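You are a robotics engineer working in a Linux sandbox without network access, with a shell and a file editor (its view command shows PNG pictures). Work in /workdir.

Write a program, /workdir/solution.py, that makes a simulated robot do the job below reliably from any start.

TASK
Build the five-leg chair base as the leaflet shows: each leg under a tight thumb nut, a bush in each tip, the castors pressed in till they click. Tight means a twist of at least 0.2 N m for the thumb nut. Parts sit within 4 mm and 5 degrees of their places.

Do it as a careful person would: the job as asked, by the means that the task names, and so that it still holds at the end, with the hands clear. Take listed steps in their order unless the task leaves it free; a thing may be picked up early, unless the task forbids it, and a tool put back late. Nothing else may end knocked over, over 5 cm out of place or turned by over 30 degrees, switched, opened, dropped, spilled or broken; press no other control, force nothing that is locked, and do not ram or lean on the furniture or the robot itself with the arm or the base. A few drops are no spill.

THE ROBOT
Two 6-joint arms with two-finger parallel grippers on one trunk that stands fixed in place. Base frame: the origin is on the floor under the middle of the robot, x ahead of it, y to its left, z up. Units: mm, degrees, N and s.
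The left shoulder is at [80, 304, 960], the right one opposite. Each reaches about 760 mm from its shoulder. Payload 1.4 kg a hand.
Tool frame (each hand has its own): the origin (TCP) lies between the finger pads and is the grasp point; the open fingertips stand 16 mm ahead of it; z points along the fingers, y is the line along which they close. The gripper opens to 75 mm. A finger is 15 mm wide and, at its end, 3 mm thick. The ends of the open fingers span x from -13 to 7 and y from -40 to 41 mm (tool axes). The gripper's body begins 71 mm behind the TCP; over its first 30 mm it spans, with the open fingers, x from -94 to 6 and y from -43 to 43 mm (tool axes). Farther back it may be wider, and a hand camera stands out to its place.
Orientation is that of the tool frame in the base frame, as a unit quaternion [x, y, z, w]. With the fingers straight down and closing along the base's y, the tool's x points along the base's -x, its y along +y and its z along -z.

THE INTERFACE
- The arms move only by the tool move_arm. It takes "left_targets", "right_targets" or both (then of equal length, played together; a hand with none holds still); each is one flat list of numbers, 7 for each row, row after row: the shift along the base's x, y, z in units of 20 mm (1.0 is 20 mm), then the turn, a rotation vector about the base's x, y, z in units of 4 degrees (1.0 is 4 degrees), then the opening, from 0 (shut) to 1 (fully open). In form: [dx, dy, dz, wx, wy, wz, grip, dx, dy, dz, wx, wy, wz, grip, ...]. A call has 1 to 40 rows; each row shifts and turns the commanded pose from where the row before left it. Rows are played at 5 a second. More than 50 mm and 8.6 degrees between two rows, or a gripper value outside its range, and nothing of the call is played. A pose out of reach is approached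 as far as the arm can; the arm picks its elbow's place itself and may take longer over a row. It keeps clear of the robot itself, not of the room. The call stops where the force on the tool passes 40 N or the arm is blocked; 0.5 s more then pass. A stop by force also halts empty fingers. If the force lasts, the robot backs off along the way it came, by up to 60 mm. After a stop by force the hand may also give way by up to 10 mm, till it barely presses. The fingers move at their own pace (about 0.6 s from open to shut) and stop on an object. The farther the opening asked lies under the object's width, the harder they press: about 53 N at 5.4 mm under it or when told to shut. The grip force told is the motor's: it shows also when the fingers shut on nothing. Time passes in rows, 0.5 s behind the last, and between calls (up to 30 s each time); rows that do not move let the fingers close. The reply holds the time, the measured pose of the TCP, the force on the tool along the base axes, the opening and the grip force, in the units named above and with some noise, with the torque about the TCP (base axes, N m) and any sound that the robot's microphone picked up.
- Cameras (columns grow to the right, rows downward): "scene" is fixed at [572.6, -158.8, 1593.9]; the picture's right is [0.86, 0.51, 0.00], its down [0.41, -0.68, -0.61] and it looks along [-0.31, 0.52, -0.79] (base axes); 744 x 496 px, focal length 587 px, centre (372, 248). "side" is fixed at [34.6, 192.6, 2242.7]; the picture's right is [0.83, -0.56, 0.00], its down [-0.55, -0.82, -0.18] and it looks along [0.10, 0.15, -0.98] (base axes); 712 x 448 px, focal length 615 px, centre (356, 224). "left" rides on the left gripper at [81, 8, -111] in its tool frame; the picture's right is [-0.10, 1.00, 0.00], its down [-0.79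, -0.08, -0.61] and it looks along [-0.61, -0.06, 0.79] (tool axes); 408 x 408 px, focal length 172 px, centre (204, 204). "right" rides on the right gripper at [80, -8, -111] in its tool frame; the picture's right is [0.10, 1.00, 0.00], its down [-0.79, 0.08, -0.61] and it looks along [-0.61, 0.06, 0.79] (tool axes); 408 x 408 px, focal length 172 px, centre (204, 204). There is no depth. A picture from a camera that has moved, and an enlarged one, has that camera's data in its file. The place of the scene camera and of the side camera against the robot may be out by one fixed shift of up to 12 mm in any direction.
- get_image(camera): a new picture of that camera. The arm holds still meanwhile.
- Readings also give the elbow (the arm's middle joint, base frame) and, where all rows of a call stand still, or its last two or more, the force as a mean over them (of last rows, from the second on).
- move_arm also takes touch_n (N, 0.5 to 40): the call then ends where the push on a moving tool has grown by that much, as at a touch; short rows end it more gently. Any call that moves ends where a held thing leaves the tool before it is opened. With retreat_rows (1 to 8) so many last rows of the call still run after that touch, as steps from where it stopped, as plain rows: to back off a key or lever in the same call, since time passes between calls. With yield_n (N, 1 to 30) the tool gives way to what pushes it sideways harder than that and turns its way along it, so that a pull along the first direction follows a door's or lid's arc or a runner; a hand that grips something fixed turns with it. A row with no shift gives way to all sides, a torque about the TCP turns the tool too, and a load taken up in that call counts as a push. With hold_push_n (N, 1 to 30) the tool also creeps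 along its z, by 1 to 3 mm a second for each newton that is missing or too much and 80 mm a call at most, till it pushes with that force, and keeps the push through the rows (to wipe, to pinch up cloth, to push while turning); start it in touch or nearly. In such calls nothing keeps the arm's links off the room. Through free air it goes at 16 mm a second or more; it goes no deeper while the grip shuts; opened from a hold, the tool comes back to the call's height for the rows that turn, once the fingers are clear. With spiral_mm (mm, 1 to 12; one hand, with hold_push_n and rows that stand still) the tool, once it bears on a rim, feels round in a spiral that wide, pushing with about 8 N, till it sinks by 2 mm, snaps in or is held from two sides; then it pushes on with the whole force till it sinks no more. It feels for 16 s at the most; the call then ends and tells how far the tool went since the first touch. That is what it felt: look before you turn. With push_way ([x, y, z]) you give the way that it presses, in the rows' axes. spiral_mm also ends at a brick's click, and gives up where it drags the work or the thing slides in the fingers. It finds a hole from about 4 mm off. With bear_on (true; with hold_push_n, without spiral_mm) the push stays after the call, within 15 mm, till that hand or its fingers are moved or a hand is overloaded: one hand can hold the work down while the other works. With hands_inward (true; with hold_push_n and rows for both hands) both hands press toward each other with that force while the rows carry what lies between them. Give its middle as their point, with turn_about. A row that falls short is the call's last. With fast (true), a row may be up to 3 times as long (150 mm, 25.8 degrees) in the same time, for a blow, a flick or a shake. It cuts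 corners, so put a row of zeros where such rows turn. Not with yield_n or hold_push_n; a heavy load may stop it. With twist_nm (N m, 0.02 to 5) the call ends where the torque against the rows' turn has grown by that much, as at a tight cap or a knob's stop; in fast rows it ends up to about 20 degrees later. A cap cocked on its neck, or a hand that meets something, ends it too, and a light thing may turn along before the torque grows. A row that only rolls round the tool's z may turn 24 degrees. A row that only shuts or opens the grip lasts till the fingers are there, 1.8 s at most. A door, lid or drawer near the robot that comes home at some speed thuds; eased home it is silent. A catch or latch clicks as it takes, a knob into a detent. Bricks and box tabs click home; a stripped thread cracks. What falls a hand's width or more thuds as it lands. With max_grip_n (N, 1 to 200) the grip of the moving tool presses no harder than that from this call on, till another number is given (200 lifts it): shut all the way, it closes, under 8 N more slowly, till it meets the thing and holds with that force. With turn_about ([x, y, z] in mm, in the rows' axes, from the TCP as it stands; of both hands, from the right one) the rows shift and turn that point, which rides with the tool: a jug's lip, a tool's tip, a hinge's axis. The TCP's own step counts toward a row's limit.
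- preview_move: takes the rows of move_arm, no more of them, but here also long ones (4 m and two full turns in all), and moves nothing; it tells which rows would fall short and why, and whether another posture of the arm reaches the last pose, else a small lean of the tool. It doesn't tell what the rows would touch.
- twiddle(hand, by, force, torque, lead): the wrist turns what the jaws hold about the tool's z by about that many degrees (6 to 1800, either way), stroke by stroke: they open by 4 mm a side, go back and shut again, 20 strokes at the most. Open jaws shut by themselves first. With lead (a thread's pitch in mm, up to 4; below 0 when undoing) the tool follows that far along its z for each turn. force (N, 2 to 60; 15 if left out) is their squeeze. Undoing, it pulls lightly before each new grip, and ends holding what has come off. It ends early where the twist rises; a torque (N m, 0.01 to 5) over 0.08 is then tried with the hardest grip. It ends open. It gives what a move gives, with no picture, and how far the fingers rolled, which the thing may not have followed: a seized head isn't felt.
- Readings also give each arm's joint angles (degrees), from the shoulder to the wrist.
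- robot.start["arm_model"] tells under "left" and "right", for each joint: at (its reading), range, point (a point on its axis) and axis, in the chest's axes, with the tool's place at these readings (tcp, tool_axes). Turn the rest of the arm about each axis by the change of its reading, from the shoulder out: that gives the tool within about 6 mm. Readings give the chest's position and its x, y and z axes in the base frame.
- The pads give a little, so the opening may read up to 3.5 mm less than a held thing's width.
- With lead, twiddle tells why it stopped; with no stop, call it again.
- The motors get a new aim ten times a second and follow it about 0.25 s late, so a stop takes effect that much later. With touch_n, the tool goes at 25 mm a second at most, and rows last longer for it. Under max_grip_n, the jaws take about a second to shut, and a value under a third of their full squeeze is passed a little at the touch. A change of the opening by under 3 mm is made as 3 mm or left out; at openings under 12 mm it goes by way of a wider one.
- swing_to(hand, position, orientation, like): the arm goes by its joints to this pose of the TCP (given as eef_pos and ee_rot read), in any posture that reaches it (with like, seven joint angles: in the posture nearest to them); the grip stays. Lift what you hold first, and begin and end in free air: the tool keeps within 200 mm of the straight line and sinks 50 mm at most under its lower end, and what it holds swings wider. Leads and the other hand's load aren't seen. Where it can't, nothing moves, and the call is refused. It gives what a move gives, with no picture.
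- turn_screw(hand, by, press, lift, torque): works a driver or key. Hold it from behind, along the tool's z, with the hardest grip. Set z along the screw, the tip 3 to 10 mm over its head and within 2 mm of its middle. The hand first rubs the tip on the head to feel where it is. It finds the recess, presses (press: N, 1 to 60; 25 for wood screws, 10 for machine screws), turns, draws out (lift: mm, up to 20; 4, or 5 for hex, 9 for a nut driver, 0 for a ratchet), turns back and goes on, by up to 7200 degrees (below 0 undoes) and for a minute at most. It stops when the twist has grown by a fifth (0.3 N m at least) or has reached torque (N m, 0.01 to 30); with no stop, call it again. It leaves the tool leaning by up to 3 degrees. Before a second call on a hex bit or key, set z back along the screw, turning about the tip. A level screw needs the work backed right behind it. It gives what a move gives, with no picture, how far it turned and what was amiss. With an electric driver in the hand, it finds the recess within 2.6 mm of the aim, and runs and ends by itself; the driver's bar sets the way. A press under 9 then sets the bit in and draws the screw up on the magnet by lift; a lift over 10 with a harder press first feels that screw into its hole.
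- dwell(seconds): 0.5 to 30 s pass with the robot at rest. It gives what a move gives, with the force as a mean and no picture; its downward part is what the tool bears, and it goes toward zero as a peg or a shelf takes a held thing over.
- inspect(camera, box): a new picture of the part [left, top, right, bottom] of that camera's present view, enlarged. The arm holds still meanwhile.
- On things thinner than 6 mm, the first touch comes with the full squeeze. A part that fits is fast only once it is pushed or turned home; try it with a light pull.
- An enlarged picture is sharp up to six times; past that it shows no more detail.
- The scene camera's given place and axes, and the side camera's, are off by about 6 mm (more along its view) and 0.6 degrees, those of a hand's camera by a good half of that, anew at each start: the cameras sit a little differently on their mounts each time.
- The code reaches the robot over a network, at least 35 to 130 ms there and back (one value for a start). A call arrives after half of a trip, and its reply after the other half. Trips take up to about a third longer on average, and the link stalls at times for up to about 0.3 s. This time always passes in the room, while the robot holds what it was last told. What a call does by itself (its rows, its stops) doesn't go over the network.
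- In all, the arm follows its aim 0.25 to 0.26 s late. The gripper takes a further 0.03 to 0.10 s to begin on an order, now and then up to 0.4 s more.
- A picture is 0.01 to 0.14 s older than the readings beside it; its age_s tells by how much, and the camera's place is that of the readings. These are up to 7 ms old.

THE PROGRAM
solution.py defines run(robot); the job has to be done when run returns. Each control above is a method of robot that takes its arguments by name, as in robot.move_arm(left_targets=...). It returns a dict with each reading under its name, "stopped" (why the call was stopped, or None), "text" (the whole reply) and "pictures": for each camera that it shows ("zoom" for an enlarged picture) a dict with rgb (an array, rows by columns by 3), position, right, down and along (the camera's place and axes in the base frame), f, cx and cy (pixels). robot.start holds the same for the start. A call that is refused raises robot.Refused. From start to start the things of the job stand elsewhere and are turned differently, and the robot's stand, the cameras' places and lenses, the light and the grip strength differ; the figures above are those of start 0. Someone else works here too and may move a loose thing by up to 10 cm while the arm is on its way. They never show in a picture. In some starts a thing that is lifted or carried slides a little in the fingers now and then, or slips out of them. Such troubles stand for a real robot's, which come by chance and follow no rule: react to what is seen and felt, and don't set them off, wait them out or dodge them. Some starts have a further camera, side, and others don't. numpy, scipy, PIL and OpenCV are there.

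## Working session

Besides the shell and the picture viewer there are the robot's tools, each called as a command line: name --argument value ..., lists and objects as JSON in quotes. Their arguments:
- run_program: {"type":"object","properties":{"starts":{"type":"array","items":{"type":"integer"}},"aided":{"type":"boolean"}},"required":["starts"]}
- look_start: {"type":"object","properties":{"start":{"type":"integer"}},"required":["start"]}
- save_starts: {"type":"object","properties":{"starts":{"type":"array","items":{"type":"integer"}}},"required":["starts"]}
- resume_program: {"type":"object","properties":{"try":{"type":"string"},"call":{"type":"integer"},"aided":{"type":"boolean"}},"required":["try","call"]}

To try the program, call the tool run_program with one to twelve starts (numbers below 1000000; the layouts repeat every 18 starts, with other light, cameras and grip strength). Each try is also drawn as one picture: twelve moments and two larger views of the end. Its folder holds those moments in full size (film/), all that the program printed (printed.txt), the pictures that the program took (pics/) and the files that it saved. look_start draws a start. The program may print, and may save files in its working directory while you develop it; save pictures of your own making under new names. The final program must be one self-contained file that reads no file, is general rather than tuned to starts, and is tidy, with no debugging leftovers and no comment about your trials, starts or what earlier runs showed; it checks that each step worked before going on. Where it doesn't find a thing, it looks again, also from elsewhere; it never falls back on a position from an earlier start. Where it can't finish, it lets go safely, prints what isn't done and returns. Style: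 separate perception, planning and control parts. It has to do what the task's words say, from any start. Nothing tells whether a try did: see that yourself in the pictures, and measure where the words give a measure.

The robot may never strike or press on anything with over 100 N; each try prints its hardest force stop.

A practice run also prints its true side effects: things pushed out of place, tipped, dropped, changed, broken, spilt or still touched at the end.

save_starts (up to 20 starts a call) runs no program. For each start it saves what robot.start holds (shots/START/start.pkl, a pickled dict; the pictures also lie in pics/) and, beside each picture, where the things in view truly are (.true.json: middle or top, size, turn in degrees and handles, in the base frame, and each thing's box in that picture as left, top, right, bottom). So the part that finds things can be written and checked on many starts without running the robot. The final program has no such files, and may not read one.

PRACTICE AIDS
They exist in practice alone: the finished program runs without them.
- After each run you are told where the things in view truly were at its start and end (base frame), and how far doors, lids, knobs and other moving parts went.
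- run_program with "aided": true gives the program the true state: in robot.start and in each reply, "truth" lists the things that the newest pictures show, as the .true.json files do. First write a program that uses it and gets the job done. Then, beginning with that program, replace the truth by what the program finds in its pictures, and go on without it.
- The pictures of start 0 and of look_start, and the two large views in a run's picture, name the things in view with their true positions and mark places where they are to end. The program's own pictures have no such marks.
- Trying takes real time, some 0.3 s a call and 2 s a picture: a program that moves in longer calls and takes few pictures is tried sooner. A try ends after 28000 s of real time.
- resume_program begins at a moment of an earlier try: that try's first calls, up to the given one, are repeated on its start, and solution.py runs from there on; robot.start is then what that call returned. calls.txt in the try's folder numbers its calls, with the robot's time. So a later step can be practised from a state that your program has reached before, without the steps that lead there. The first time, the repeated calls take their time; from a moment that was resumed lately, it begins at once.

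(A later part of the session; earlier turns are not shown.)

```bash
cd /workdir; cat m/40_parts.py; cat x/hooks.py
```

```text
# =============================================================================
# Perception: finding and telling apart the loose parts
# =============================================================================

ORDER = ("leg", "nut", "bush", "castor")
ROUND = ("nut", "bush")
MIDDLES = {"leg": np.array([0, 0, 11.0]), "nut": np.array([0, 0, 11.0]), "bush": np.array([0, 0, 19.0]),
           "castor": CASTOR_AXLE}
SIZES = {"leg": 90.0, "nut": 15.0, "bush": 20.0, "castor": 50.0}       # of a ball round the middle
# The ways in which a part can lie, as a turn and the height of its middle; the handiest comes first.
RESTS = {kind: np.array([shift(z=height) @ turn @ shift(*-MIDDLES[kind]) for turn, height in ways])
         for kind, ways in {
             "leg": [(turn_x(0), 11), (turn_x(90), 13.2), (turn_x(180), 11), (turn_x(270), 13.2)],
             "nut": [(turn_x(0), 11), (turn_y(90), 13.3), (turn_x(180), 5)],
             "bush": [(turn_x(0), 19), (turn_y(77.3), 12.3), (turn_x(180), 3)],
             "castor": [(turn_y(47.3), 26), (turn_y(-88), 25.6), (turn_x(90), 24.4), (turn_x(-90), 24.4)]}.items()}


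def middle(part):
    return transform(part.pose, MIDDLES[part.kind])


def best_views(views, place):
    """Up to four views, each of another camera, that show the surroundings of a place best."""
    ring = place + transform(turn_z(np.arange(0, 360, 30.0))[:, None], [[15, 0, 0], [35, 0, 15]]).reshape(-1, 3)
    rated = [(view.shows(view.project(ring)).mean(), view) for view in views]
    chosen = {}
    for share, view in sorted(rated, key=lambda entry: -entry[0] ** 3 * entry[1].scale(place)):
        if share > 0.6 and len(chosen) < 4:
            chosen.setdefault(view.camera, view)
    return list(chosen.values())


def rate_poses(views, shape, poses, offsets, tolerance):
    """How well a shape's edges agree with the views, for each pose shifted by each offset."""
    scores = np.zeros((len(poses), len(offsets)))
    marks = transform(poses[::len(poses) // 20 + 1], shape.points[::8])
    place, every = marks.mean((0, 1)), 1 + (len(poses) > 20)
    for view in views:
        if not view.shows(view.project(marks)).any():
            continue
        eyes = transform(inverse(poses), view.camera.position)
        points, tangents = shape.edges(eyes)
        owners, edges = np.indices(points.shape[:2])[:, :, ::every].reshape(2, -1)
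        points = points[owners, edges]
        shown = ~blocked(points + CHAMFER_DEPTH * unit(eyes[owners] - points), eyes[owners], shape.solids)
        owners, points, tangents = owners[shown], points[shown], tangents[edges[shown]]
        pixels, _, normals = edge_normals(view, transform(poses[owners], points[:, None])[:, 0],
                                          (poses[owners, :3, :3] @ tangents[..., None])[..., 0])
        responses = view.responses(int(np.clip(round(tolerance * view.scale(place)), 3, 15)))
        rows, columns = responses.shape[1:]
        layers = np.round(heading(normals) / 22.5).astype(int) % 8
        cells = layers * rows * columns + np.floor(pixels).astype(int) @ [1, columns]
        steps = np.round(view.project(place + offsets) - view.project(place)).astype(int) @ [1, columns]
        values = responses.take(cells[:, None] + steps, mode="clip").astype(np.float32) - 0.15
        values[~view.shows(pixels)] = 0
        scores += every * np.add.reduceat(values, np.searchsorted(owners, np.arange(len(poses))))
    return scores


def best_rated(views, kind, poses, offsets, bonus=0.0):
    """Three distinct poses, out of these shifted by the offsets, at which a part agrees best with the views."""
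    shifted, shape = shift(*offsets.T) @ poses[:, None], SHAPES[kind]
    if kind == "leg":       # so long a thing changes its look when it is shifted close to the camera
        poses, offsets = shifted.reshape(-1, 4, 4), np.zeros((1, 3))
    scores = (rate_poses(views, shape, poses, offsets, 2.5).reshape(shifted.shape[:2]) + bonus).ravel()
    shifted = shifted.reshape(-1, 4, 4)
    marks, found = transform(shifted, shape.points[::25]), []
    for _ in range(3):
        found.append(shifted[scores.argmax()])
        scores[length(marks - marks[scores.argmax()]).max(1) < 3.5] = -np.inf
    return found


def stands(kind, pose):
    """Whether a round part has its axis upright, so that its heading does not matter."""
    return kind in ROUND and abs(pose[2, 2]) > 0.99


def spun(kind, rest, step):
    return turn_z(np.arange(0, 1 if stands(kind, rest) else 360, step)) @ rest


def fit_part(views, kind, pose, freedom, screens):
    """A part fitted from a first guess, with its support; its merit is what it explains less what it lacks."""
    part = Body(kind, pose)
    reach = np.clip(3 * max(view.scale(part.position) for view in views), 4, 10)
    fit = Fit(views, [part], {part: freedom}, (reach, 0.7 * reach, 0.5 * reach, 2, 2), screens)
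    above_clutter = rate_poses(views, part.shape, part.pose[None], np.zeros((1, 3)), 3.0)[0, 0]
    part.merit, part.support = (fit.hits[part] - 0.4 * fit.seen[part] + above_clutter) / len(views), fit.support()
    return part


def ways_to_lie(kind):
    """Stacks of poses in which a thing may lie round a spot on the floor; a leg has one end there."""
    if kind == "wheels":
        return [shift(z=25 + 10 * np.sin(np.radians(2 * lean))) @ turn_z(np.arange(0, span, step)) @ turn_x(lean)
                for lean, span, step in ((0, 180, 15), (15, 360, 15), (35, 360, 20), (72, 360, 45), (90, 1, 1))]
    ends, step = ((-69, 69), 5) if kind == "leg" else ((0,), 15)
    return [np.concatenate([spun(kind, shift(end) @ rest, step) for end in ends]) for rest in RESTS[kind]]


def guesses(views, kind, place, reach, floor):
    """The best pose, with its rating, for each way in which a thing can lie on the floor round this place."""
    step = max(reach / 7, 1.5)
    x, y = grid(*[np.arange(-reach, reach + 0.1, step)] * 2)
    spots = place + np.c_[x, y, 0 * x]
    margins = (2, 22) if kind == "wheels" else (2,)
    offsets = np.unique(np.concatenate([np.c_[x, y, floor.top(spots, m) - place[2]] for m in margins]), axis=0)
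    found = []
    for poses in ways_to_lie(kind):
        scores = rate_poses(views, SHAPES[kind], shift(*place) @ poses, offsets, max(3.0, step))
        pose, offset = np.unravel_index(scores.argmax(), scores.shape)
        found.append((scores.max() / len(views), shift(*place + offsets[offset]) @ poses[pose]))
    return sorted(found, key=lambda guess: -guess[0])


def most_telling(parts):
    return max(parts, key=lambda part: part.merit, default=None)


def could_lie(poses, screens):
    """Which poses of a castor have its stem neither buried nor in the air with nothing under it."""
    solids = [solid for body in screens for solid in body.solids()]
    stems = transform(poses, [[0, 0, 3 - CASTOR_STEM], [0, 0, -5], [0, 0, 15]])
    over_axle = stems[:, 0, 2] - transform(poses, CASTOR_AXLE)[:, 2]
    borne = (abs(poses[:, 2, 1]) > 0.6) | (abs(over_axle + 19) < 12) | inside(stems, solids, 9).any(1)
    return borne & ~inside(stems[:, :2], solids, -3.5).any(1)


def castor_on(views, wheels, screens):
    """The castor that has its wheels at this pose, by a search for its stem all round the axle."""
    spin, flip = grid(np.arange(0, 360, 6.0), np.array([0, 180]))
    poses = wheels @ turn_y(spin) @ turn_z(flip) @ shift(*-CASTOR_AXLE)
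    scores = rate_poses(views, SHAPES["castor"], poses, np.zeros((1, 3)), 3.0)[:, 0]
    scores += 15 * len(views) * could_lie(poses, screens)
    return most_telling(fit_part(views, "castor", poses[k], loosely(2, 3), screens) for k in np.argsort(-scores)[:3])


def best_guess(views, kind, poses, screens):
    """Fits guesses as lying just so, and the best of them also as leaning, and returns the best part."""
    if kind == "wheels":
        wheels = most_telling(fit_part(views, kind, pose, loosely(5, 10), screens) for pose in poses)
        wheels = fit_part(views, kind, wheels.pose, loosely(4, 8), screens)
        return castor_on(views, wheels.pose, screens) if wheels.support > 0.4 else wheels
    part = most_telling(fit_part(views, kind, pose, sliding(4, 0 if stands(kind, pose) else 8), screens)
                        for pose in poses)
    if 0.25 < part.support < 0.88:
        leaning = fit_part(views, kind, part.pose, loosely(4, 8), screens)
        if leaning.support > part.support + 0.07 and leaning.merit > 1.1 * part.merit:
            return leaning
    return part


def believable(part, screens):
    """Whether a fitted part shows well enough, and not where another is."""
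    others = [solid for body in screens if body.kind in ORDER for solid in body.solids()]
    return (part.kind in ORDER and part.support > (0.6 if part.kind == "leg" else 0.5) and part.merit > 22
            and inside(part.points(), others, 1).mean() < 0.2)


def identify(views, place, floor, screens, again=True):
    """The part that shows round a place on the floor, or None; a doubtful one is sought again round itself."""
    rated = {thing: guesses(views, thing, place, 32 if thing == "wheels" else 14, floor)
             for thing in ("leg", "nut", "bush", "wheels")}
    enough = max(0.5 * max(found[0][0] for found in rated.values()), 14)
    parts = [best_guess(views, thing, [pose for score, pose in found[:3] if score > 0.75 * found[0][0]], screens)
             for thing, found in rated.items() if found[0][0] > enough]
    best = most_telling(parts)
    if again and best and best.kind in ROUND and 0.4 < best.support < 0.72:
        parts.append(identify(views, np.r_[middle(best)[:2], place[2]], floor, screens, False))
    return most_telling(part for part in parts if part and believable(part, screens))


def refit(views, part, screens):
    """A known part fitted anew, as it lay or, if that tells clearly more, shifted or with its stem elsewhere."""
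    if part.kind == "castor":
        found = fit_part(views, "castor", part.pose, np.diag([4, 4, 1, 2, 2, 6]), screens)
        if part.pose[2, 2] > 0.97:
            return found
        other = castor_on(views, found.pose @ shift(*CASTOR_AXLE), screens)
        return other if other.merit > found.merit + 15 and could_lie(other.pose[None], screens)[0] else found
    found = best_guess(views, part.kind, [part.pose], screens)
    if found.support > 0.75:
        return found
    x, y = grid(*[np.arange(-14, 14.1, 2.0)] * 2)
    poses = about_upright(middle(part), np.zeros(1) if stands(part.kind, part.pose) else np.arange(-8, 9, 2.0))
    shifted = best_rated(views, part.kind, poses @ part.pose, np.c_[x, y, 0 * x])
    return most_telling([found, best_guess(views, part.kind, shifted, screens)])


def held_part(views, kind, tool, holds, screens):
    """The part in the fingers, from guesses at its pose in the tool frame; if they fit badly, from a search."""
    def fitted(hold, spreads):
        pose = tool @ hold
        for some in (views[:1], views[1:] if kind != "leg" else views)[:len(views)]:
            part = fit_part(some, kind, pose, hinged(pinch, pose[:3, 3], spreads), screens)
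            pose = part.pose
        return part

    pinch = tool @ shift(z=10)
    part = most_telling(fitted(hold, [1.5, 1, 1, 0.5, 1.5, 0.5]) for hold in holds)
    if part.support > 0.7:
        return part
    x, z = grid(np.arange(-12, 12.1, 2.0), np.arange(-8, 8.1, 2.0))
    spins = np.arange(-180, 180, 6.0) if kind != "leg" else np.arange(-24, 25, 2.0)
    poses = pinch @ turn_y(spins) @ inverse(pinch) @ tool @ holds[0]
    poses = best_rated(views[1:] or views, kind, poses, np.c_[x, 0 * x, z] @ tool[:3, :3].T, -abs(spins[:, None]) / 15)
    other = most_telling(fitted(inverse(tool) @ pose, [3, 1.5, 3, 3, 5, 3]) for pose in poses)
    return other if other.merit > part.merit + 10 and other.support > part.support + 0.08 else part


def has_slid(first_hold, hold):
    slide = difference(inverse(hold), inverse(first_hold))
    return length(slide[:3]) > 8 or length(slide[3:]) > 12


def racked_castor(views, hole, screens):
    """The castor that stands in the rack's hole at this place, or None."""
    poses = shift(*hole - UP) @ turn_z(np.arange(0, 360, 6.0)) @ turn_y(2)
    scores = rate_poses(views, SHAPES["castor"], poses, np.zeros((1, 3)), 3.0)
    part = fit_part(views, "castor", poses[scores.argmax()], np.diag([0.3, 0.3, 0.1, 1, 1, 6]), screens)
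    return part if believable(part, screens) and part.support > 0.55 and length(part.position - hole) < 4 else None


def pegged_bush(views, peg, screens):
    """The bush that stands on the peg at this place, or None."""
    part = fit_part(views, "bush", shift(*peg), sliding(2, 0), screens)
    return part if believable(part, screens) and part.support > 0.6 and length(part.position - peg) < 3 else None


def solid_corners(solid):
    pose, half, is_round = solid
    angles = np.radians(np.arange(15, 360, 30) if is_round else np.arange(45, 360, 90))
    ring = np.c_[np.cos(angles), np.sin(angles)] * (1.03 if is_round else np.sqrt(2))
    return transform(pose, np.array([(x, y, z) for x, y in ring for z in (-1, 1)]) * half)


def stir(views, places, solids):
    """How much the views show at each place of edges that run all ways and are not those of the solids."""
    total, count = np.zeros(len(places)), np.zeros(len(places))
    for view in views:
        if view.shows(view.project(places)).mean() < 0.02:
            continue
        covered = view.hidden.copy()
        for solid in solids:
            view.cover(covered, solid_corners(solid), 3)
        across, down = view.slopes()
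        products = [(a * b).sum(2) for a, b in ((across, across), (across, down), (down, down))]
        power = products[0] + products[2] + 1e-9
        weight = np.clip((np.sqrt(power) - 0.02) / 0.04, 0, 1) * (covered == 0) / power
        xx, xy, yy = (cv2.GaussianBlur(product * weight, (0, 0), 8 * view.scale(places.mean(0)))
                      for product in products)
        pixels = view.project(places)
        clear = view.shows(pixels) & (view.sample(covered, pixels[None])[0] == 0)
        weaker_way = (xx + yy) / 2 - np.hypot((xx - yy) / 2, xy)
        total += clear * np.sqrt(np.maximum(view.sample(weaker_way, pixels[None])[0], 0))
        count += clear
    return total / (count + 0.3)


def find_parts(views, scene, centre, half, thorough=False):
    """Finds anew the loose parts in a square round the centre; if thorough, also faint ones and those on the hub."""
    square = inverse(shift(*centre) @ turn_z(heading(scene.board.pose[:3, 0])))
    for part in [part for part in scene.loose if abs(transform(square, middle(part))[:2]).max() < half]:
        near = best_views(views, middle(part))
        if near and scene.place_under(part.kind, part.pose) is None:
            scene.loose.remove(part)
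            part = refit(near, part, scene.bodies())
            if believable(part, scene.bodies()) and part.support > 0.62:
                scene.loose.append(part)
    for homes, finder in ((RACK_HOLES, racked_castor), (PEGS, pegged_bush)):
        for home in transform(scene.board.pose, homes):
            near = abs(transform(square, home)[:2]).max() < half + 20 and best_views(views, home)
            part = near and finder(near, home, scene.bodies())
            scene.loose += [part] if part else []
    x, y = grid(*[np.arange(-half - 12, half + 12.1, 3.0)] * 2)
    places = transform(inverse(square), np.c_[x, y, 0 * x])
    floor = Relief(scene.level - BOARD_THICKNESS).plus([scene.board] + scene.assembly() * thorough)
    places[:, 2] = floor.top(places)
    on_board = transform(inverse(scene.board.pose), places)
    untried, signs = (on_board[:, 0] > -BOARD_HALF[0] - 45) & (on_board[:, 1] < BOARD_HALF[1] + 12), None
    for _ in range(30):
        if signs is None:
            known = [scene.mount, scene.leaflet, *scene.loose] + scene.assembly() * (not thorough)
            solids = scene.board.solids()[1:] + [solid for body in known for solid in body.solids()]
            signs = stir(views, places + 14 * UP, solids)
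        best = (signs * untried).argmax()
        if signs[best] * untried[best] < (0.15 if thorough else 0.27):
            return
        untried &= length(places - places[best]) > 20
        near = best_views(views, places[best])
        part = near and identify(near, places[best], floor, scene.bodies())
        if part:
            scene.loose.append(part)
            signs = None
_print=print
class Cap(BaseException): pass
TROUBLES=[]
def print(*a):
    _print(*a);P('PRINT #%d'%N(),*a)
    if str(a[0]).startswith('trouble'): TROUBLES.append(a)
def f1(v): return '['+' '.join('%.1f'%x for x in np.ravel(v))+']'
def gd(arm,T):
    q=arm.errors.joints_for(T);return '%s t%.0f J5%+.0f J6%+.0f el%.0f'%(arm.side[0],angle_between(T[:3,2],-UP),q[4]-90,q[5],q[2])
def desc(p): return '%s %s t%.0f %.0f/%.2f'%(p.kind,middle(p).round().astype(int),angle_between(p.pose[:3,2],UP),p.merit,p.support)
def around(cls,name):
    def deco(f):
        old=getattr(cls,name) if cls else globals()[name]
        def new(*a,**k): return f(old,*a,**k)
        setattr(cls,name,new) if cls else globals().__setitem__(name,new)
    return deco
@around(None,'choose_move')
def _(old,scene,arms,kind,places,failures):
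    checkpoint(JOB)
    if R.last['time_s']-R.start['time_s']>TMAX or len(TROUBLES)>=TRMAX: raise Cap()
    m=old(scene,arms,kind,places,failures)
    P('MOVE',type(m).__name__,*([desc(m.part),'c%.0f'%getattr(m,'cost',0),gd(m.arm,m.tools[0]),'op%.0f'%m.opening] if m else []));return m
@after(Workshop,'survey')
def _(r,W,c,*a,**k):
    S=W.scene;P('survey #%d'%N(),len(c),'missing',[S.missing(k) for k in ORDER],'weak',[desc(p) for p in S.loose if p.support<.68])
    if HARD and not hasattr(S,'skip'):
        S.skip=[]
        for kind in ORDER:
            parts=S.supply(kind);pl=Planner(S,list(W.arms.values()),kind,[],False) if 0 else None
            def hard(p):
                d=min(length((middle(p)-shoulder(s))[:2]) for s in MIRROR)
                odd=0 if kind=='leg' and p.pose[2,2]>.9 else 150*(angle_between(p.pose[:3,2],UP)>(60 if kind=='castor' else 20))
                return d+odd+300*(d>640)
            S.skip+=sorted(parts,key=hard)[:max(len(parts)-len(ONLY),0)]
@around(Scene,'supply')
def _(old,S,kind):
    parts=old(S,kind)
    if sys._getframe(2).f_code.co_name!='choose_move': return parts
    return [p for p in parts if p not in getattr(S,'skip',())] or parts
@around(Workshop,'observe')
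def _(old,W,arm,free=None,spots=(),screens=()):
    b={x:x.pose for x in(free or{})};t=arm.tool;views,fit=old(W,arm,free,spots,screens)
    LAST[:]=[views,'cam%s '%f1(difference(arm.tool,t))+' '.join('%s %.2f%s'%(x.kind,fit.support(x),f1(difference(x.pose,p)[[0,1,2,5]])) for x,p in b.items())]
    if not arm.load and SNAP: snap('obs',views,W.scene.bodies())
    return views,fit
LAST=[]
@around(Workshop,'recheck')
def _(old,W,arm,part):
    p=part.pose;r=old(W,arm,part);P('  recheck #%d'%N(),r,'%.2f'%part.support,f1(difference(part.pose,p)),LAST[1] if VERB else '');return r
@around(None,'held_part')
def _(old,views,kind,tool,holds,screens):
    p=old(views,kind,tool,holds,screens)
    if SNAP: snap('held',views,[p]+screens)
    P('  held #%d %.2f'%(N(),p.support),f1(difference(inverse(tool)@p.pose,holds[0])),LAST[1] if VERB else '');return p
@around(None,'occupant')
def _(old,views,scene,kind,place):
    p=old(views,scene,kind,place)
    if SNAP: snap('occ',views,[p]+scene.bodies())
    P('  occupant #%d'%N(),kind,place,'%.2f'%p.support,'home' if scene.is_home(kind,place,p.pose) else 'NOT',f1(np.r_[scene.offset(kind,place,p.pose),difference(p.pose,scene.seat(kind,place))[3:]]),LAST[1] if VERB else '');return p
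MISS=[]
@after(Arm,'approach')
def _(r,arm,*a,**k): MISS.append(f1(r))
def misses(): s=' '.join(MISS);MISS.clear();return s
@around(Arm,'lower')
def _(old,arm,*a):
    MISS.clear()
    try: old(arm,*a)
    finally: P('  lower #%d'%N(),misses())
@after(Handler,'grasp')
def _(r,F,pick): P('  grasp','w%.1f/%.1f'%(pick.arm.width,pick.width),*([f1(difference(pick.arm.hold,pick.hold))] if r else['replan']))
@after(Planner,'destination')
def _(r,pl,arm,*a): P('  dest',r[0],*([r[1][:3,3].round(),'t%.0f'%angle_between(r[1][:3,2],UP),gd(arm,r[1]@inverse(arm.hold))] if r[1] is not None else []))
HS=[]
@after(Arm,'go_on')
def _(r,arm): HS.append(arm.tool@arm.hold if arm.hold is not None else None)
@around(Seating,'_gives_way')
def _(old,F):
    HS.clear();o=F.offset();r=old(F)
    P('  peck #%d'%N(),'IN' if r else '--','aside',f1(F.aside[:2]),'at',f1(o),'h',*['%.1f'%F.scene.offset(F.kind,F.place,h)[2] for h in HS],'end',f1(F.offset()[:2]),'Fz%.0f el%.0f'%(F.arm.force[2],F.arm.joints[2]),misses());return r
@after(Seating,'_sink')
def _(r,F,h,force,stirs): P('  sink #%d h%.1f'%(N(),r),f1(np.r_[F.offset()[:2],difference(F.arm.tool,F.goal(0))[3:]]),'Fz%.0f'%F.arm.force[2])
@around(Handler,'drag')
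def _(old,F,d):
    p=d.part.pose;MISS.clear()
    try: old(F,d)
    finally: P('  drag plan',f1(d.tools[-1,:2,3]-d.tools[0,:2,3]),'went',f1(difference(d.part.pose,p)),misses())
TW=[]
@after(Screwing,'_stroke')
def _(r,F,*a): TW.append('%.2f'%F.arm.moment[2])
@around(Screwing,'_tighten')
def _(old,F):
    P('  strokes',*TW);TW.clear();n=len(R.log);s=F.arm.side
    try: old(F)
    finally: P('  tighten',*['%.2f/%.0f'%(r[s+'_moment'][2],r[s+'_joint angles'][6]) for _,_,r in R.log[n+2:] if 'left_moment' in r])
@around(Seating,'_press')
def _(old,F):
    n=len(R.log);s=F.arm.side
    try: return old(F)
    finally: P('  press',f1(F.offset()),*['%.0f/%.1f'%(r[s+'_contact_force'][2],r[s+'_eef_pos'][2]) for _,_,r in R.log[n:] if 'left_moment' in r])
@around(Handler,'shift_hub')
def _(old,F,arm,way):
    n=len(R.log);h=F.scene.hub.pose;checkpoint(JOB)
    try: old(F,arm,way)
    finally: P('hub',f1(way),f1(difference(F.scene.hub.pose,h)),*['%.0f,%.0f/%.0f,%.0f'%(length(r['left_contact_force'][:2]),r['left_contact_force'][2],r['left_eef_pos'][0],r['left_eef_pos'][2]) for _,_,r in R.log[n:] if r.get('left_finger_force',0)>20])
def truths(W):
    T={}
    if 'truth' not in R.start: return
    for name,(lens,cam) in W.fixed.items():
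        for k in range(5):
            box=lens.box_round(transform(inverse(cam.pose),transform(W.scene.hub.pose@turn_z(72*k),[110,0,40])),120)
            if box:
                for t in R.inspect(camera=name,box=box)['truth']: T[t['name'],tuple(t['centre'])]=t
    dump('truth.pkl',list(T.values()))
import sys
VERB=0;RESUME=None;ONLY=None;HARD=False;TMAX=5000;TRMAX=10;SNAP=True
@around(Scene,'open_places')
def _(old,S,kind):
    if not ONLY: return old(S,kind)
    if not hasattr(S,'only'):
        order=np.argsort([-length(transform(S.hub.pose@turn_z(72*k),[188,0,0])-shoulder('left')) for k in PLACES]);S.only=[order[k] for k in ONLY]
    return [p for p in old(S,kind) if p in S.only]
def main(R):
    global JOB,BASE
    try:
        if RESUME:
            import glob
            BASE=RESUME[1];JOB=undump(glob.glob(f'/workdir/runs/{RESUME[0]}/ck_{RESUME[1]}.pkl')[0]);JOB.scene.settle()
            JOB.scene.__dict__.setdefault('askew',set())
            if not JOB.scene.fitted: JOB.place_hub()
            JOB.work()
        else:
            JOB=Job(R);JOB.do()
    except (Trouble,R.Refused) as t: print('gave up',t)
    except Cap: print('capped')
    JOB.finish();truths(JOB.shop)
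```

```bash
cd /workdir; cat m/55_grasps.py
```

```text
# =============================================================================
# Planning: grasps, and the chain of picks and puts that brings a part to its seat
# =============================================================================

class Grasps:
    """Ways to pinch a kind of part: poses of the tool in its frame, all round some closing lines.

    A line is a frame whose y runs between the pads, the width there, how far ahead
    of the TCP it may lie between the fingers (the best first), and a cost.
    """

    PAD_MIDDLE = -1.5

    def __init__(self, kind, lines):
        rows = []
        for (frame, width, aheads, cost), flip in itertools.product(lines, (0, 180)):
            points = np.r_[finger_points(width + 4), hand_points("left", width + 4)]
            for rank, ahead in enumerate(aheads):
                pinch = np.array([self.PAD_MIDDLE, 0, ahead])
                poses = frame @ turn_y(np.arange(0, 360, 10.0)) @ turn_z(flip) @ shift(*-pinch)
                clear = ~inside(transform(poses, points), SHAPES[kind].solids, 1.4).any(1)
                rows += [(pose, pinch, width, cost + 1.2 * rank) for pose in poses[clear]]
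        self.poses, self.pinches, self.widths, self.costs = (np.array(column) for column in zip(*rows))


# A leg is best held near its hole, where a catch on the stud has no lever to turn it in the fingers.
GRASPS = {
    "leg": Grasps("leg", [(shift(-42, 0, 13.5), 24.8, (14,), 0)]
                  + [(shift(x, 0, 11) @ turn_x(roll), width, (11, 16), cost)
                     for x, cost in ((-20, 5), (10, 14), (40, 18)) for roll, width in ((0, 24.8), (90, 22))]),
    "nut": Grasps("nut", [(shift(z=11), 26.2, (9, 12, 14.5), 0)]),
    "bush": Grasps("bush", [(shift(z=19), 24.1, (9.5, 12.5), 0), (shift(z=6), 16.7, (11,), 3)]),
    "castor": Grasps("castor", [(shift(*CASTOR_AXLE) @ shift(-14), 48.6, (8,), 0),
                                (shift(*CASTOR_AXLE), 48.6, (8, 15), 1)]
                     + [(shift(*CASTOR_AXLE) @ shift(y=y) @ turn_y(-spin) @ turn_z(90), 50, (10,), 4)
                        for y in (-17, 17) for spin in (0, 47, -88)])}
RELEASE = {"leg": 6.0, "nut": 0.0, "bush": 8.0, "castor": 0.0}      # from this height a part drops home by itself
STROKE = 95.0               # a nut is turned from this roll of the hand to its opposite
PRESSING_TILT = 33.0        # of the hand, at most
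REGRASP_COST, FAIR, HOPELESS = 12.0, 30.0, 150.0


def hand_roll(side, tools):
    """How far tools that point down are turned from having the camera toward the shoulder."""
    return wrap(heading(-tools[..., :3, 0]) - heading(tools[..., :3, 3] - shoulder(side)))


def reach_costs(arm, tools):
    """How awkward tool poses are for the arm; infinite where it does not reach them."""
    joints = arm.errors.joints_for(tools)
    room = np.minimum(joints - JOINT_LOW, JOINT_HIGH - joints)
    strain = (np.maximum(1 - room / [10, 15, 28, 15, 35, 12], 0) ** 2).sum(-1)
    strain += 5 * np.maximum(1 - room[..., 2] / 12, 0) ** 2
    tilt, lean = angle_between(tools[..., :3, 2], -UP), joints[..., 4] - 90
    return np.where((room >= 0).all(-1), 3 * strain + (tilt / 40) ** 2 + (lean / 50) ** 2, np.inf)


def clearance_costs(side, tools, opening, relief):
    """How cramped the hand is at tool poses; infinite where it would touch something."""
    fingers, hand = finger_points(opening), hand_points(side, opening)
    costs = np.where(relief.gap(tools, fingers, 2) > 1.2, 0.0, np.inf)
    for points, margin, height, cost in ((hand, 4, 3, np.inf), (fingers, 4, 2, 3), (fingers, 8, 2, 1),
                                         (hand, 8, 7, 4), (hand, 16, 12, 1.5)):
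        left = np.flatnonzero(np.isfinite(costs))
        costs[left] += np.where(relief.gap(tools[left], points, margin) > height, 0, cost)
    return costs


def pose_costs(arm, tools, openings, relief):
    """The cost of putting the tool at each of any array of poses."""
    shape, openings = tools.shape[:-2], np.broadcast_to(openings, tools.shape[:-2]).ravel()
    tools, costs = tools.reshape(-1, 4, 4), np.full(len(openings), np.inf)
    near = np.flatnonzero((tools[:, 2, 2] < -0.37) & (length(tools[:, :3, 3] - shoulder(arm.side)) < 790))
    for some in np.array_split(near, len(near) // 4000 + 1):
        costs[some] = reach_costs(arm, tools[some])
        some = some[np.isfinite(costs[some])]
        for opening in np.unique(openings[some]):
            alike = some[openings[some] == opening]
            costs[alike] += clearance_costs(arm.side, tools[alike], opening, relief)
    return costs.reshape(shape)


def pressing_costs(grasps):
    """How ill grasps of a castor suit a hard push along its stem."""
    return (angle_between(grasps[:, :3, 2], -UP) / 16) ** 2 + (transform(grasps, 8 * UP)[:, 0] / 7) ** 2


def lookout(arm, point, distance, aside, relief):
    """A tool pose from which the hand's camera sees the point clear of the fingers, at an angle aside; or None."""
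    slant, roll, share = grid(np.arange(-12, 55, 6.0), np.arange(-90, 91, 45.0), np.array([1, 0.85, 0.7]))
    tools = (shift(*point) @ turn_z(heading(point - shoulder(arm.side))) @ turn_y(-slant) @ turn_x(aside)
             @ shift(z=distance * share) @ turn_z(roll) @ turn_y(12) @ FINGERS_DOWN @ shift(-80, 0, 111))
    costs = reach_costs(arm, tools) + (slant / 30) ** 2 + abs(roll) / 60 + 15 * (1 - share)
    costs[relief.gap(tools, np.r_[finger_points(FULL_OPENING), hand_points(arm.side, FULL_OPENING)], 25) < 20] = np.inf
    return tools[costs.argmin()] if np.isfinite(costs.min()) else None


def twins(part):
    """The poses that a part may be said to have: all those round its axis, if it is round."""
    if part.kind not in ROUND:
        return part.pose[None]
    upward = part.pose[2, :3]
    return part.pose @ turn_z(heading(upward) * (abs(upward[2]) < 0.9) + np.arange(0, 360, 15.0))


def free_spots(scene, relief, kind):
    """Places on the board with room round them: some that both arms reach, and some by the left one."""
    x, y = grid(*[np.arange(-half + 32, half - 31, 12.0) for half in BOARD_HALF])
    places = transform(scene.board.pose, np.c_[x, y, 0 * x])
    radii = np.array([length((places - shoulder(side))[:, :2]) for side in MIRROR])
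    least = 36 if kind == "castor" else 24
    cramped = sum(relief.top(places, margin) > scene.level + 1 for margin in (least + 12, least + 28))
    spots = []
    for remoteness, count in ((radii.max(0), 7 * (kind != "leg")), (abs(radii[0] - 380), 3 + 5 * (kind == "leg"))):
        ranks = np.where(relief.top(places, least) > scene.level + 1, np.inf, remoteness + 35 * cramped)
        for _ in range(count):
            if np.isfinite(ranks.min()):
                spots.append(places[ranks.argmin()])
                ranks[length(places - spots[-1]) < 40 + 30 * (kind == "leg")] = np.inf
    return spots


# For a kind and a way of lying: turns by which a part may be let go askew, to topple into that way.
TOPPLES = {("leg", 0): [turn_x(-28), turn_x(28)], ("castor", 0): [turn_y(-32)],
           ("nut", 0): [turn_y(20)], ("nut", 1): [turn_y(12)], ("bush", 1): [turn_y(15), turn_y(30), turn_y(-20)]}


def stagings(scene, relief, kind, rests):
    """Poses in which a part can be put down, the numbers of the states they lead to, and which are askew."""
    shape, yaws, rows = SHAPES[kind], turn_z(np.arange(0, 360, 15.0)), []
    points = shape.edges(np.array([0, 0, 500.0]))[0][::3]
    for spot, number in itertools.product(free_spots(scene, relief, kind), rests):
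        rest, first = RESTS[kind][number], len(rows)
        poses = shift(*spot) @ yaws @ rest
        under = relief.top(transform(poses, points), 10)
        roomy = (under < scene.level + 1).all(1) & ((under < scene.level - 1).mean(1) < 0.15)
        for yaw, pose in zip(yaws[roomy], poses[roomy]):
            state = first if stands(kind, rest) else len(rows)
            rows.append((pose, state, False))
            for topple in TOPPLES.get((kind, number), []) * (len(rests) > 2):
                askew = topple @ rest
                askew[:3, 3] += transform(rest, MIDDLES[kind]) - transform(askew, MIDDLES[kind])
                askew[2, 3] += 3 - transform(askew, points)[:, 2].min()
                rows.append((shift(*spot) @ yaw @ askew, state, True))
    poses, states, askew = zip(*rows) if rows else ((), (), ())
    return np.reshape(poses, (-1, 4, 4)), np.array(states, int), np.array(askew, bool)


class Pick:
    """A planned pick: the tool's pose, the opening, and the part's pose in the tool frame once the pads bear."""

    def __init__(self, planner, cost, arm, part, pose, number, skew, opening):
        grasps = GRASPS[part.kind]
        self.planner, self.cost, self.arm, self.part, self.opening = planner, cost, arm, part, opening
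        self.pinch, self.width = grasps.pinches[number], grasps.widths[number]
        self.hold, self.twin = inverse(grasps.poses[number]), inverse(part.pose) @ pose
        self.tools = (pose @ grasps.poses[number] @ shift(*self.pinch) @ skew @ shift(*-self.pinch))[None]


class Planner:
    """Finds by value iteration what it costs to get a part of one kind from each grasp to an open seat.

    With no open seat the aim is only to get it out of the way. A wide planner also
    tries the unusual ways of lying. A part that has been begun stays in its seat.
    """

    # Turns of the hand about its x and z away from a true grasp; the part gives way to the pads.
    SKEWS = {False: ([0], [0]), True: ([-20, -12, 0, 12, 20], [-30, -15, 0, 15, 30])}

    def __init__(self, scene, arms, kind, places, wide=False, begun=False):
        self.scene, self.arms, self.kind, self.begun, self.relief = scene, arms, kind, begun, scene.relief()
        rests = range(0 if begun else len(RESTS[kind]) if wide else 1 + (kind == "castor"))
        self.stagings, states, askew = stagings(scene, self.relief, kind, rests)
        swivel = {"leg": 0, "castor": 180 if begun else 90}.get(kind, 180)
        self.spins = np.arange(-swivel, swivel + 1, 15.0)
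        self.places = np.repeat(places, len(self.spins)).tolist()
        self.seats = np.reshape([scene.seat(kind, place) @ turn_z(self.spins) for place in places], (-1, 4, 4))
        grasps = GRASPS[kind]
        self.retaking = self._retaking_costs(grasps) if kind == "castor" and not begun else None
        seat = {arm: self._seat_costs(arm, grasps.poses, grasps.widths).min(0, initial=np.inf) for arm in arms}
        put = {arm: self._put_costs(arm, self.stagings, grasps.poses, grasps.widths) for arm in arms}
        self.onward = np.full(len(states), np.inf if places else 0.0) + 10 * askew
        for _ in range(5):
            self.holding = {arm: np.minimum(seat[arm], (put[arm] + self.onward[:, None]).min(0, initial=np.inf))
                            + grasps.costs for arm in arms}
            if places:
                picks = np.min([(put[arm] + self.holding[arm]).min(1) for arm in arms], 0)
                values = np.full(len(states), np.inf)
                np.minimum.at(values, states[~askew], picks[~askew])
                self.onward = REGRASP_COST + values[states] + 10 * askew

    def _put_costs(self, arm, poses, grasps, widths):
        return pose_costs(arm, shift(z=0.5) @ poses[..., None, :, :] @ grasps, widths + 16, self.relief)

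    def _entry_costs(self, arm, grasps, widths):
        """The costs of having the hand at and over the seats: a row for each seat, a column for each grasp."""
        tools = self.seats[:, None] @ grasps
        costs = pose_costs(arm, shift(z=RELEASE[self.kind]) @ tools, widths + 10, self.relief)
        left = np.isfinite(costs)
        costs[left] += reach_costs(arm, shift(z=ENTRY[self.kind] + 12) @ tools[left])
        costs += angle_between(abs(grasps[:, :3, 1]), np.array([0, 1.0, 0])) ** 2 / 20
        return costs + (angle_between(grasps[:, :3, 2], -UP) / 16) ** 2

    def _retaking_costs(self, grasps):
        """What it costs to take a castor anew in each of its seats, to swivel it outward and press it in."""
        best = np.inf
        for arm in self.arms:
            costs = self._entry_costs(arm, grasps.poses, grasps.widths).reshape(-1, len(self.spins), len(grasps.poses))
            best = np.minimum(best, (costs + costs[:, self.spins == 0] + pressing_costs(grasps.poses)).min(-1))
        return REGRASP_COST + np.minimum(0.6 * best, 80)[..., None]

    def _seat_costs(self, arm, grasps, widths):
        costs = self._entry_costs(arm, grasps, widths)
        tilts, cameras = angle_between(grasps[:, :3, 2], -UP), transform(grasps, [80, 0, -111])
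        if self.kind == "nut":
            costs[:, tilts > 6] = np.inf
            return costs + abs(hand_roll(arm.side, self.seats[:, None] @ grasps) - STROKE) / 25
        if self.kind != "castor":
            return costs + 3 * (self.kind == "leg") * (cameras[:, 0] > 0)
        spins = abs(self.spins[:, None])
        if self.begun:
            return costs + pressing_costs(grasps) + 25 * (spins > 0) + spins / 3
        # A castor that goes in with an odd grasp is taken anew to be pressed. The wheels must not hide its stem.
        costs = costs.reshape(-1, len(self.spins), len(grasps))
        odd = np.isinf(costs[:, self.spins == 0]) | (tilts > PRESSING_TILT)
        sight = heading((cameras - CASTOR_AXLE)[:, [2, 0]])
        costs += 25 * np.clip(np.minimum(sight + 18, 54 - sight) / 8, 0, 1) + spins / 25
        return (costs + np.where(odd, self.retaking, pressing_costs(grasps))).reshape(-1, len(grasps))

    def best_pick(self, part, skewed=False, relief=None, failures=()):
        """The pick of this part that leads to a seat most cheaply, if there is one."""
        grasps, poses, best = GRASPS[self.kind], twins(part), None
        leans, rolls = grid(*map(np.array, self.SKEWS[skewed]))
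        skews, skew_costs = turn_x(leans) @ turn_z(rolls), (leans / 9) ** 2 + (rolls / 14) ** 2
        for arm, (spare, cost) in itertools.product(self.arms, ((18, 0), (11, 2.5))):
            tilts = angle_between((poses[:, None] @ grasps.poses)[..., :3, 2], -UP)
            twin, number = np.nonzero(np.isfinite(self.holding[arm]) & (tilts < 72))
            tools = poses[twin] @ grasps.poses[number] @ shift(*grasps.pinches[number].T)
            slant = 90 - angle_between(tools[:, :3, 1], UP)
            tools = tools[:, None] @ skews @ shift(*-grasps.pinches[number].T)[:, None]
            openings = grasps.widths[number] + spare
            costs = pose_costs(arm, tools, openings[:, None], relief or self.relief) + skew_costs + cost
            costs += (self.holding[arm][number] + (slant / 15) ** 2)[:, None]
            for failed in failures:
                costs += 15 * (abs(tools - failed)[..., :3, :] < [0.35, 0.35, 0.35, 15]).all((-1, -2))
            if costs.min(initial=np.inf) < (best.cost if best else HOPELESS):
                row, column = np.unravel_index(costs.argmin(), costs.shape)
                best = Pick(self, costs.min(), arm, part, poses[twin[row]], number[row], skews[column], openings[row])
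        return best

    def destination(self, arm):
        """Where the arm best takes what it holds: the place (None for the board) and the part's pose there."""
        grasp, width, drops = inverse(arm.hold)[None], np.array([arm.width]), np.array([[0], [2], [4.5]])
        poses = shift(z=drops) @ self.stagings
        put = self._put_costs(arm, poses, grasp, width)[..., 0] + np.minimum(self.onward, 1e3) + 3 * drops
        seat = self._seat_costs(arm, grasp, width)[:, 0]
        if seat.min(initial=np.inf) < put.min(initial=np.inf):
            return self.places[seat.argmin()], self.seats[seat.argmin()]
        return None, poses.reshape(-1, 4, 4)[put.argmin()] if np.isfinite(put).any() else self._any_way_down(arm)

    def _any_way_down(self, arm):
        """A pose just over the board, or over where it came from, for a part that lies oddly in the fingers."""
        spots = np.array([middle(arm.load), *free_spots(self.scene, self.relief, self.kind)])
        number, tilt, roll = grid(np.arange(len(spots)), np.arange(0, 61, 15.0), np.arange(-105, 106, 15.0))
        turns = turn_z(heading(spots[number] - shoulder(arm.side))) @ turn_y(-tilt) @ turn_z(roll) @ FINGERS_DOWN
        tools = shift(*(spots[number] - transform(turns @ arm.hold, MIDDLES[self.kind])).T) @ turns
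        tools = np.r_[tools, [arm.load.pose @ inverse(arm.hold)]]
        points = np.r_[arm.points(), finger_points(arm.width + 16)]
        tools = shift(z=3 - self.relief.gap(tools, points, 5)) @ tools
        heights = transform(tools @ arm.hold, MIDDLES[self.kind])[:, 2]
        return tools[(reach_costs(arm, tools) + heights + 25 * (np.r_[number, 0] == 0)).argmin()] @ arm.hold


class Drag:
    """A planned pull with the shut fingers, hooked over the far rim of a part that is too far off for a pinch."""

    opening = 0.0
    NEEDLESS = 620.0        # nearer to a shoulder than this, no part is dragged

    def __init__(self, cost, arm, part, tools):
        self.cost, self.arm, self.part, self.tools = cost, arm, part, tools


def plan_drag(arms, part, relief):
    """The drag that brings the part nearest to an arm, if there is one; the relief is without the part."""
    outline, centre, drag = part.points(), middle(part), None
    arm = min(arms, key=lambda arm: length(centre - shoulder(arm.side)))
    away = (centre - shoulder(arm.side)) * [1, 1, 0]
    if length(away) < Drag.NEEDLESS:
        return None
    away = unit(away)
    rim = outline[(outline @ (UP + 0.4 * away)).argmax()]
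    rim = np.r_[(centre + away * ((rim - centre) @ away))[:2], rim[2]]
    # The back of the lower finger bears on the rim, this far from its tip.
    tilt, side, back = grid(np.arange(36, 69, 1.0), np.array([-1, 1]), np.arange(2, 10.1, 2))
    tools = (shift(*rim) @ turn_z(heading(away)) @ turn_y(-tilt) @ turn_z(90 * side) @ FINGERS_DOWN
             @ shift(-Grasps.PAD_MIDDLE, -side * (3 + 0.16 * back), back - FINGERTIP))
    costs = pose_costs(arm, tools, 0.0, relief) + tilt / 4 + 40 / back
    tools, costs = tools[np.isfinite(costs)], costs[np.isfinite(costs)]
    for turn, distance in itertools.product(np.arange(-60, 61, 15.0), (20, 35, 50)):
        moves = np.linspace(0, -distance, 4)[:, None] * transform(turn_z(turn), away)
        if len(tools) and relief.top(outline + moves[1:, None], 3).max() < outline[:, 2].min() + 3:
            paths = shift(*moves.T) @ tools[:, None]
            totals = costs + pose_costs(arm, paths[:, 1:], 0.0, relief).mean(1) + 0.4 * moves[-1] @ away
            if totals.min() < (drag.cost if drag else np.inf):
                drag = Drag(totals.min(), arm, part, paths[totals.argmin()])
    return drag


def next_move(scene, planner, part, failures, depth=0):
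    """The pick of a part, or else what has to come first: a drag, or the pick of a part that is in the way."""
    arms, others = planner.arms, [other for other in scene.loose if other is not part]
    move = planner.best_pick(part, True, None, failures)
    if move or depth > 2:
        return move
    wanted = planner.best_pick(part, True, scene.relief(without=others))
    drag = plan_drag(arms, part, scene.relief(without=[part]))
    if not wanted:
        wanted = plan_drag(arms, part, scene.relief(without=scene.loose))
        if drag and drag.cost < wanted.cost + 8:
            return drag
    if wanted:
        near = [other for other in others if length(other.position - part.position) < 300]
        clashing = [other for other in near if np.isinf(
            clearance_costs(wanted.arm.side, wanted.tools, wanted.opening, Relief(0.0).plus([other]))).any()]
        for other in sorted(clashing or near, key=lambda other: length(other.position - part.position))[:2]:
            move = move or next_move(scene, Planner(scene, arms, other.kind, [], True), other, failures, depth + 1)
    return move or drag


def obstructs(part, kind, seat):
    """Whether a loose part lies where one of this kind comes down to a seat."""
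    solids = [solid for height in (0, 15, 30) for solid in Body(kind, shift(z=height) @ seat).solids()]
    return inside(part.points(), solids, 1).mean() > 0.05


def choose_move(scene, arms, kind, places, failures):
    """What is best done next to fit a part of this kind at one of the places; the plain ways are tried first."""
    parts = scene.supply(kind)
    begun = [(part, place) for part in parts if (place := scene.place_under(kind, part.pose)) is not None]
    if begun:
        parts, places = [begun[0][0]], [begun[0][1]]
    for other in scene.loose * (not begun):
        if any(obstructs(other, kind, scene.seat(kind, place)) for place in places):
            if move := next_move(scene, Planner(scene, arms, other.kind, [], True), other, failures):
                return move
    best = None
    for wide in (False, True):
        planner = Planner(scene, arms, kind, places, wide, bool(begun))
        for skewed in (False, True):
            picks = [best] + [planner.best_pick(part, skewed, None, failures) for part in parts]
            best = min(filter(None, picks), key=lambda pick: pick.cost, default=None)
            if best and best.cost < FAIR:
                return best
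    if best:
        return best
    moves = (next_move(scene, planner, part, failures) for part in parts)
    return next((move for move in moves if move), None)


# =============================================================================
# Planning: where the hub has to stand
# =============================================================================

SAFE_OVERHANG = 25.0        # pressing on a socket farther beyond the board's edge would tip the jig


def hub_costs(scene, hubs):
    """How ill each of these poses of the hub suits the work that is left, which is mostly the left arm's."""
    def over(values, limit):
        return np.maximum(values - limit, 0)

    foot = transform(scene.mount.pose, shoulder("left"))
    studs, sockets = (length((transform(hubs, transform(SPOKES, [radius, 0, 0])) - foot)[..., :2])
                      for radius in (STUD_RADIUS, SOCKET_RADIUS))
    no_nut, no_castor = (np.array([(kind, place) not in scene.fitted for place in PLACES])
                         for kind in ("nut", "castor"))
    tipping = over(scene.overhangs(hubs), SAFE_OVERHANG - 12) * (1.0 if scene.fitted else 0.15)
    costs = over(studs, 460) @ no_nut + (over(sockets, 588) + over(190, sockets) + tipping) @ no_castor
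    wheels = transform(SPOKES, [(x, y, 0) for x in (150, 190, 230) for y in (-25, 0, 25)]).reshape(-1, 3)
    for margin, cost in ((4, 60), (12, 20), (22, 6)):
        costs += cost * (scene.ground.top(transform(hubs, wheels), margin) > scene.level + 58).any(1)
    return costs


def hub_goal(scene):
    """The shift that brings the hub to a clearly better place without sweeping anything along, or None."""
    moves = np.c_[(*grid(*[np.arange(-150, 151, 6.0)] * 2), np.zeros(51 ** 2))]
    moves = moves[(length(moves) == 0) | (length(moves) > 14)]
    costs = hub_costs(scene, shift(*moves.T) @ scene.hub.pose) + 0.05 * length(moves)
    others, outline = Relief(0.0).plus([scene.board, scene.leaflet, *scene.loose]), scene.hub.points()[::2]
    before = others.top(outline, 8) > scene.level + 3
    for share in (0.25, 0.5, 0.75, 1.0):
        touched = others.top(outline + share * moves[:, None], 8) > scene.level + 3
        costs += 8 * (touched & ~before).any(1)
    return moves[costs.argmin()] if costs[length(moves).argmin()] - costs.min() > 7 else None


def hub_grasp(scene, arm, way):
    """A tool pose and the width there for sliding the hub that way: at its ring or, once legs hide that, at a leg."""
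    centre, legs = scene.hub.position, [scene.fitted["leg", place] for place in PLACES if ("nut", place) in scene.fast]
    if legs:
        grasps, width = GRASPS["leg"], 24.8
        tools = np.concatenate([leg.pose @ grasps.poses[grasps.widths == width] for leg in legs])
        costs = abs(np.cross(tools[:, :3, 3] - centre, unit(way))[:, 2]) / 8 + (tools[:, 2, 3] - centre[2]) / 2
    else:
        tilt, roll, height = grid(np.arange(0, 41, 4.0), np.arange(-30, 31, 6.0), np.arange(42, 47, 1.0))
        tools = (shift(*centre) @ shift(z=height) @ turn_z(heading(centre - shoulder(arm.side)) + roll)
                 @ turn_y(-tilt) @ FINGERS_DOWN @ shift(-Grasps.PAD_MIDDLE, 0, -12))
        costs, width = 2 * height + abs(roll) / 15, 59.0
    costs += pose_costs(arm, tools, width + 11, scene.relief()) + reach_costs(arm, shift(*way) @ tools)
    if np.isinf(costs.min()):
        raise Trouble("the hub cannot be reached")
    return tools[costs.argmin()], width
```

```bash
cd /workdir; cat tr.py; for s in 64 60; do echo == $s; grep -n PRINT runs/044_start$s/out.txt | cut -c1-150; done
```

```text
import sys,re
run=sys.argv[1];pat=sys.argv[2];n=int(sys.argv[3]) if len(sys.argv)>3 else 99
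L=open(f'/workdir/runs/{run}/out.txt').read().split('\n');blocks=[[]]
for l in L:
    if l.startswith('CK'): blocks.append([])
    blocks[-1].append(l)
k=0
for b in blocks:
    ck=b[0].split()[1] if b and b[0].startswith('CK') else '0'
    if (re.fullmatch(r'\d+-\d+',pat) and int(pat.split('-')[0])<=int(ck)<=int(pat.split('-')[1])) or (not re.fullmatch(r'\d+-\d+',pat) and re.search(pat,'\n'.join(b))):
        print('\n'.join(x[:190].rstrip().replace('.0 ',' ').replace('.0]',']') for x in b if x));k+=1
        if k>=n: break
== 64
195:PRINT #783 trouble: the bush does not sit at its place
216:PRINT #833 trouble: the left arm was stopped in row 11 (left hand): the force on the tool passed its limit at 40 N (the readings are from after th
232:PRINT #878 trouble: the left arm was stopped in row 10 (left hand): the force on the tool passed its limit at 40 N (the readings are from after th
273:PRINT #974 trouble: the bush did not follow the fingers
325:PRINT #1078 trouble: the hub does not show
331:PRINT #1097 trouble: the hub is not where it was
366:PRINT #1182 trouble: the bush does not find its way in
372:PRINT #1201 trouble: the hub is not where it was
387:PRINT #1234 trouble: the leg does not show under the bush
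415:PRINT #1298 trouble: the castor is not where it was
435:PRINT #1351 trouble: the castor does not sit at its place
449:PRINT #1390 trouble: the castor has slid in the fingers
456:PRINT #1413 trouble: the hub is not where it was
458:PRINT #1424 trouble: the hub is not where it was
461:PRINT #1438 trouble: the hub is not where it was
508:PRINT #1441 py", line 2371, in visit
== 60
50:PRINT #225 trouble: the leg slipped out of the fingers
315:PRINT #1208 trouble: the castor does not sit at its place
330:PRINT #1260 trouble: the hand met something on its way down
348:PRINT #1318 trouble: the castor did not stay where it was put
371:PRINT #1387 trouble: the castor does not sit at its place
386:PRINT #1437 trouble: the castor does not sit at its place
404:PRINT #1498 not done: 1 of the 5 places lack their nut
405:PRINT #1498 not done: 1 of the 5 places lack their bush
406:PRINT #1498 not done: 1 of the 5 places lack their castor
```

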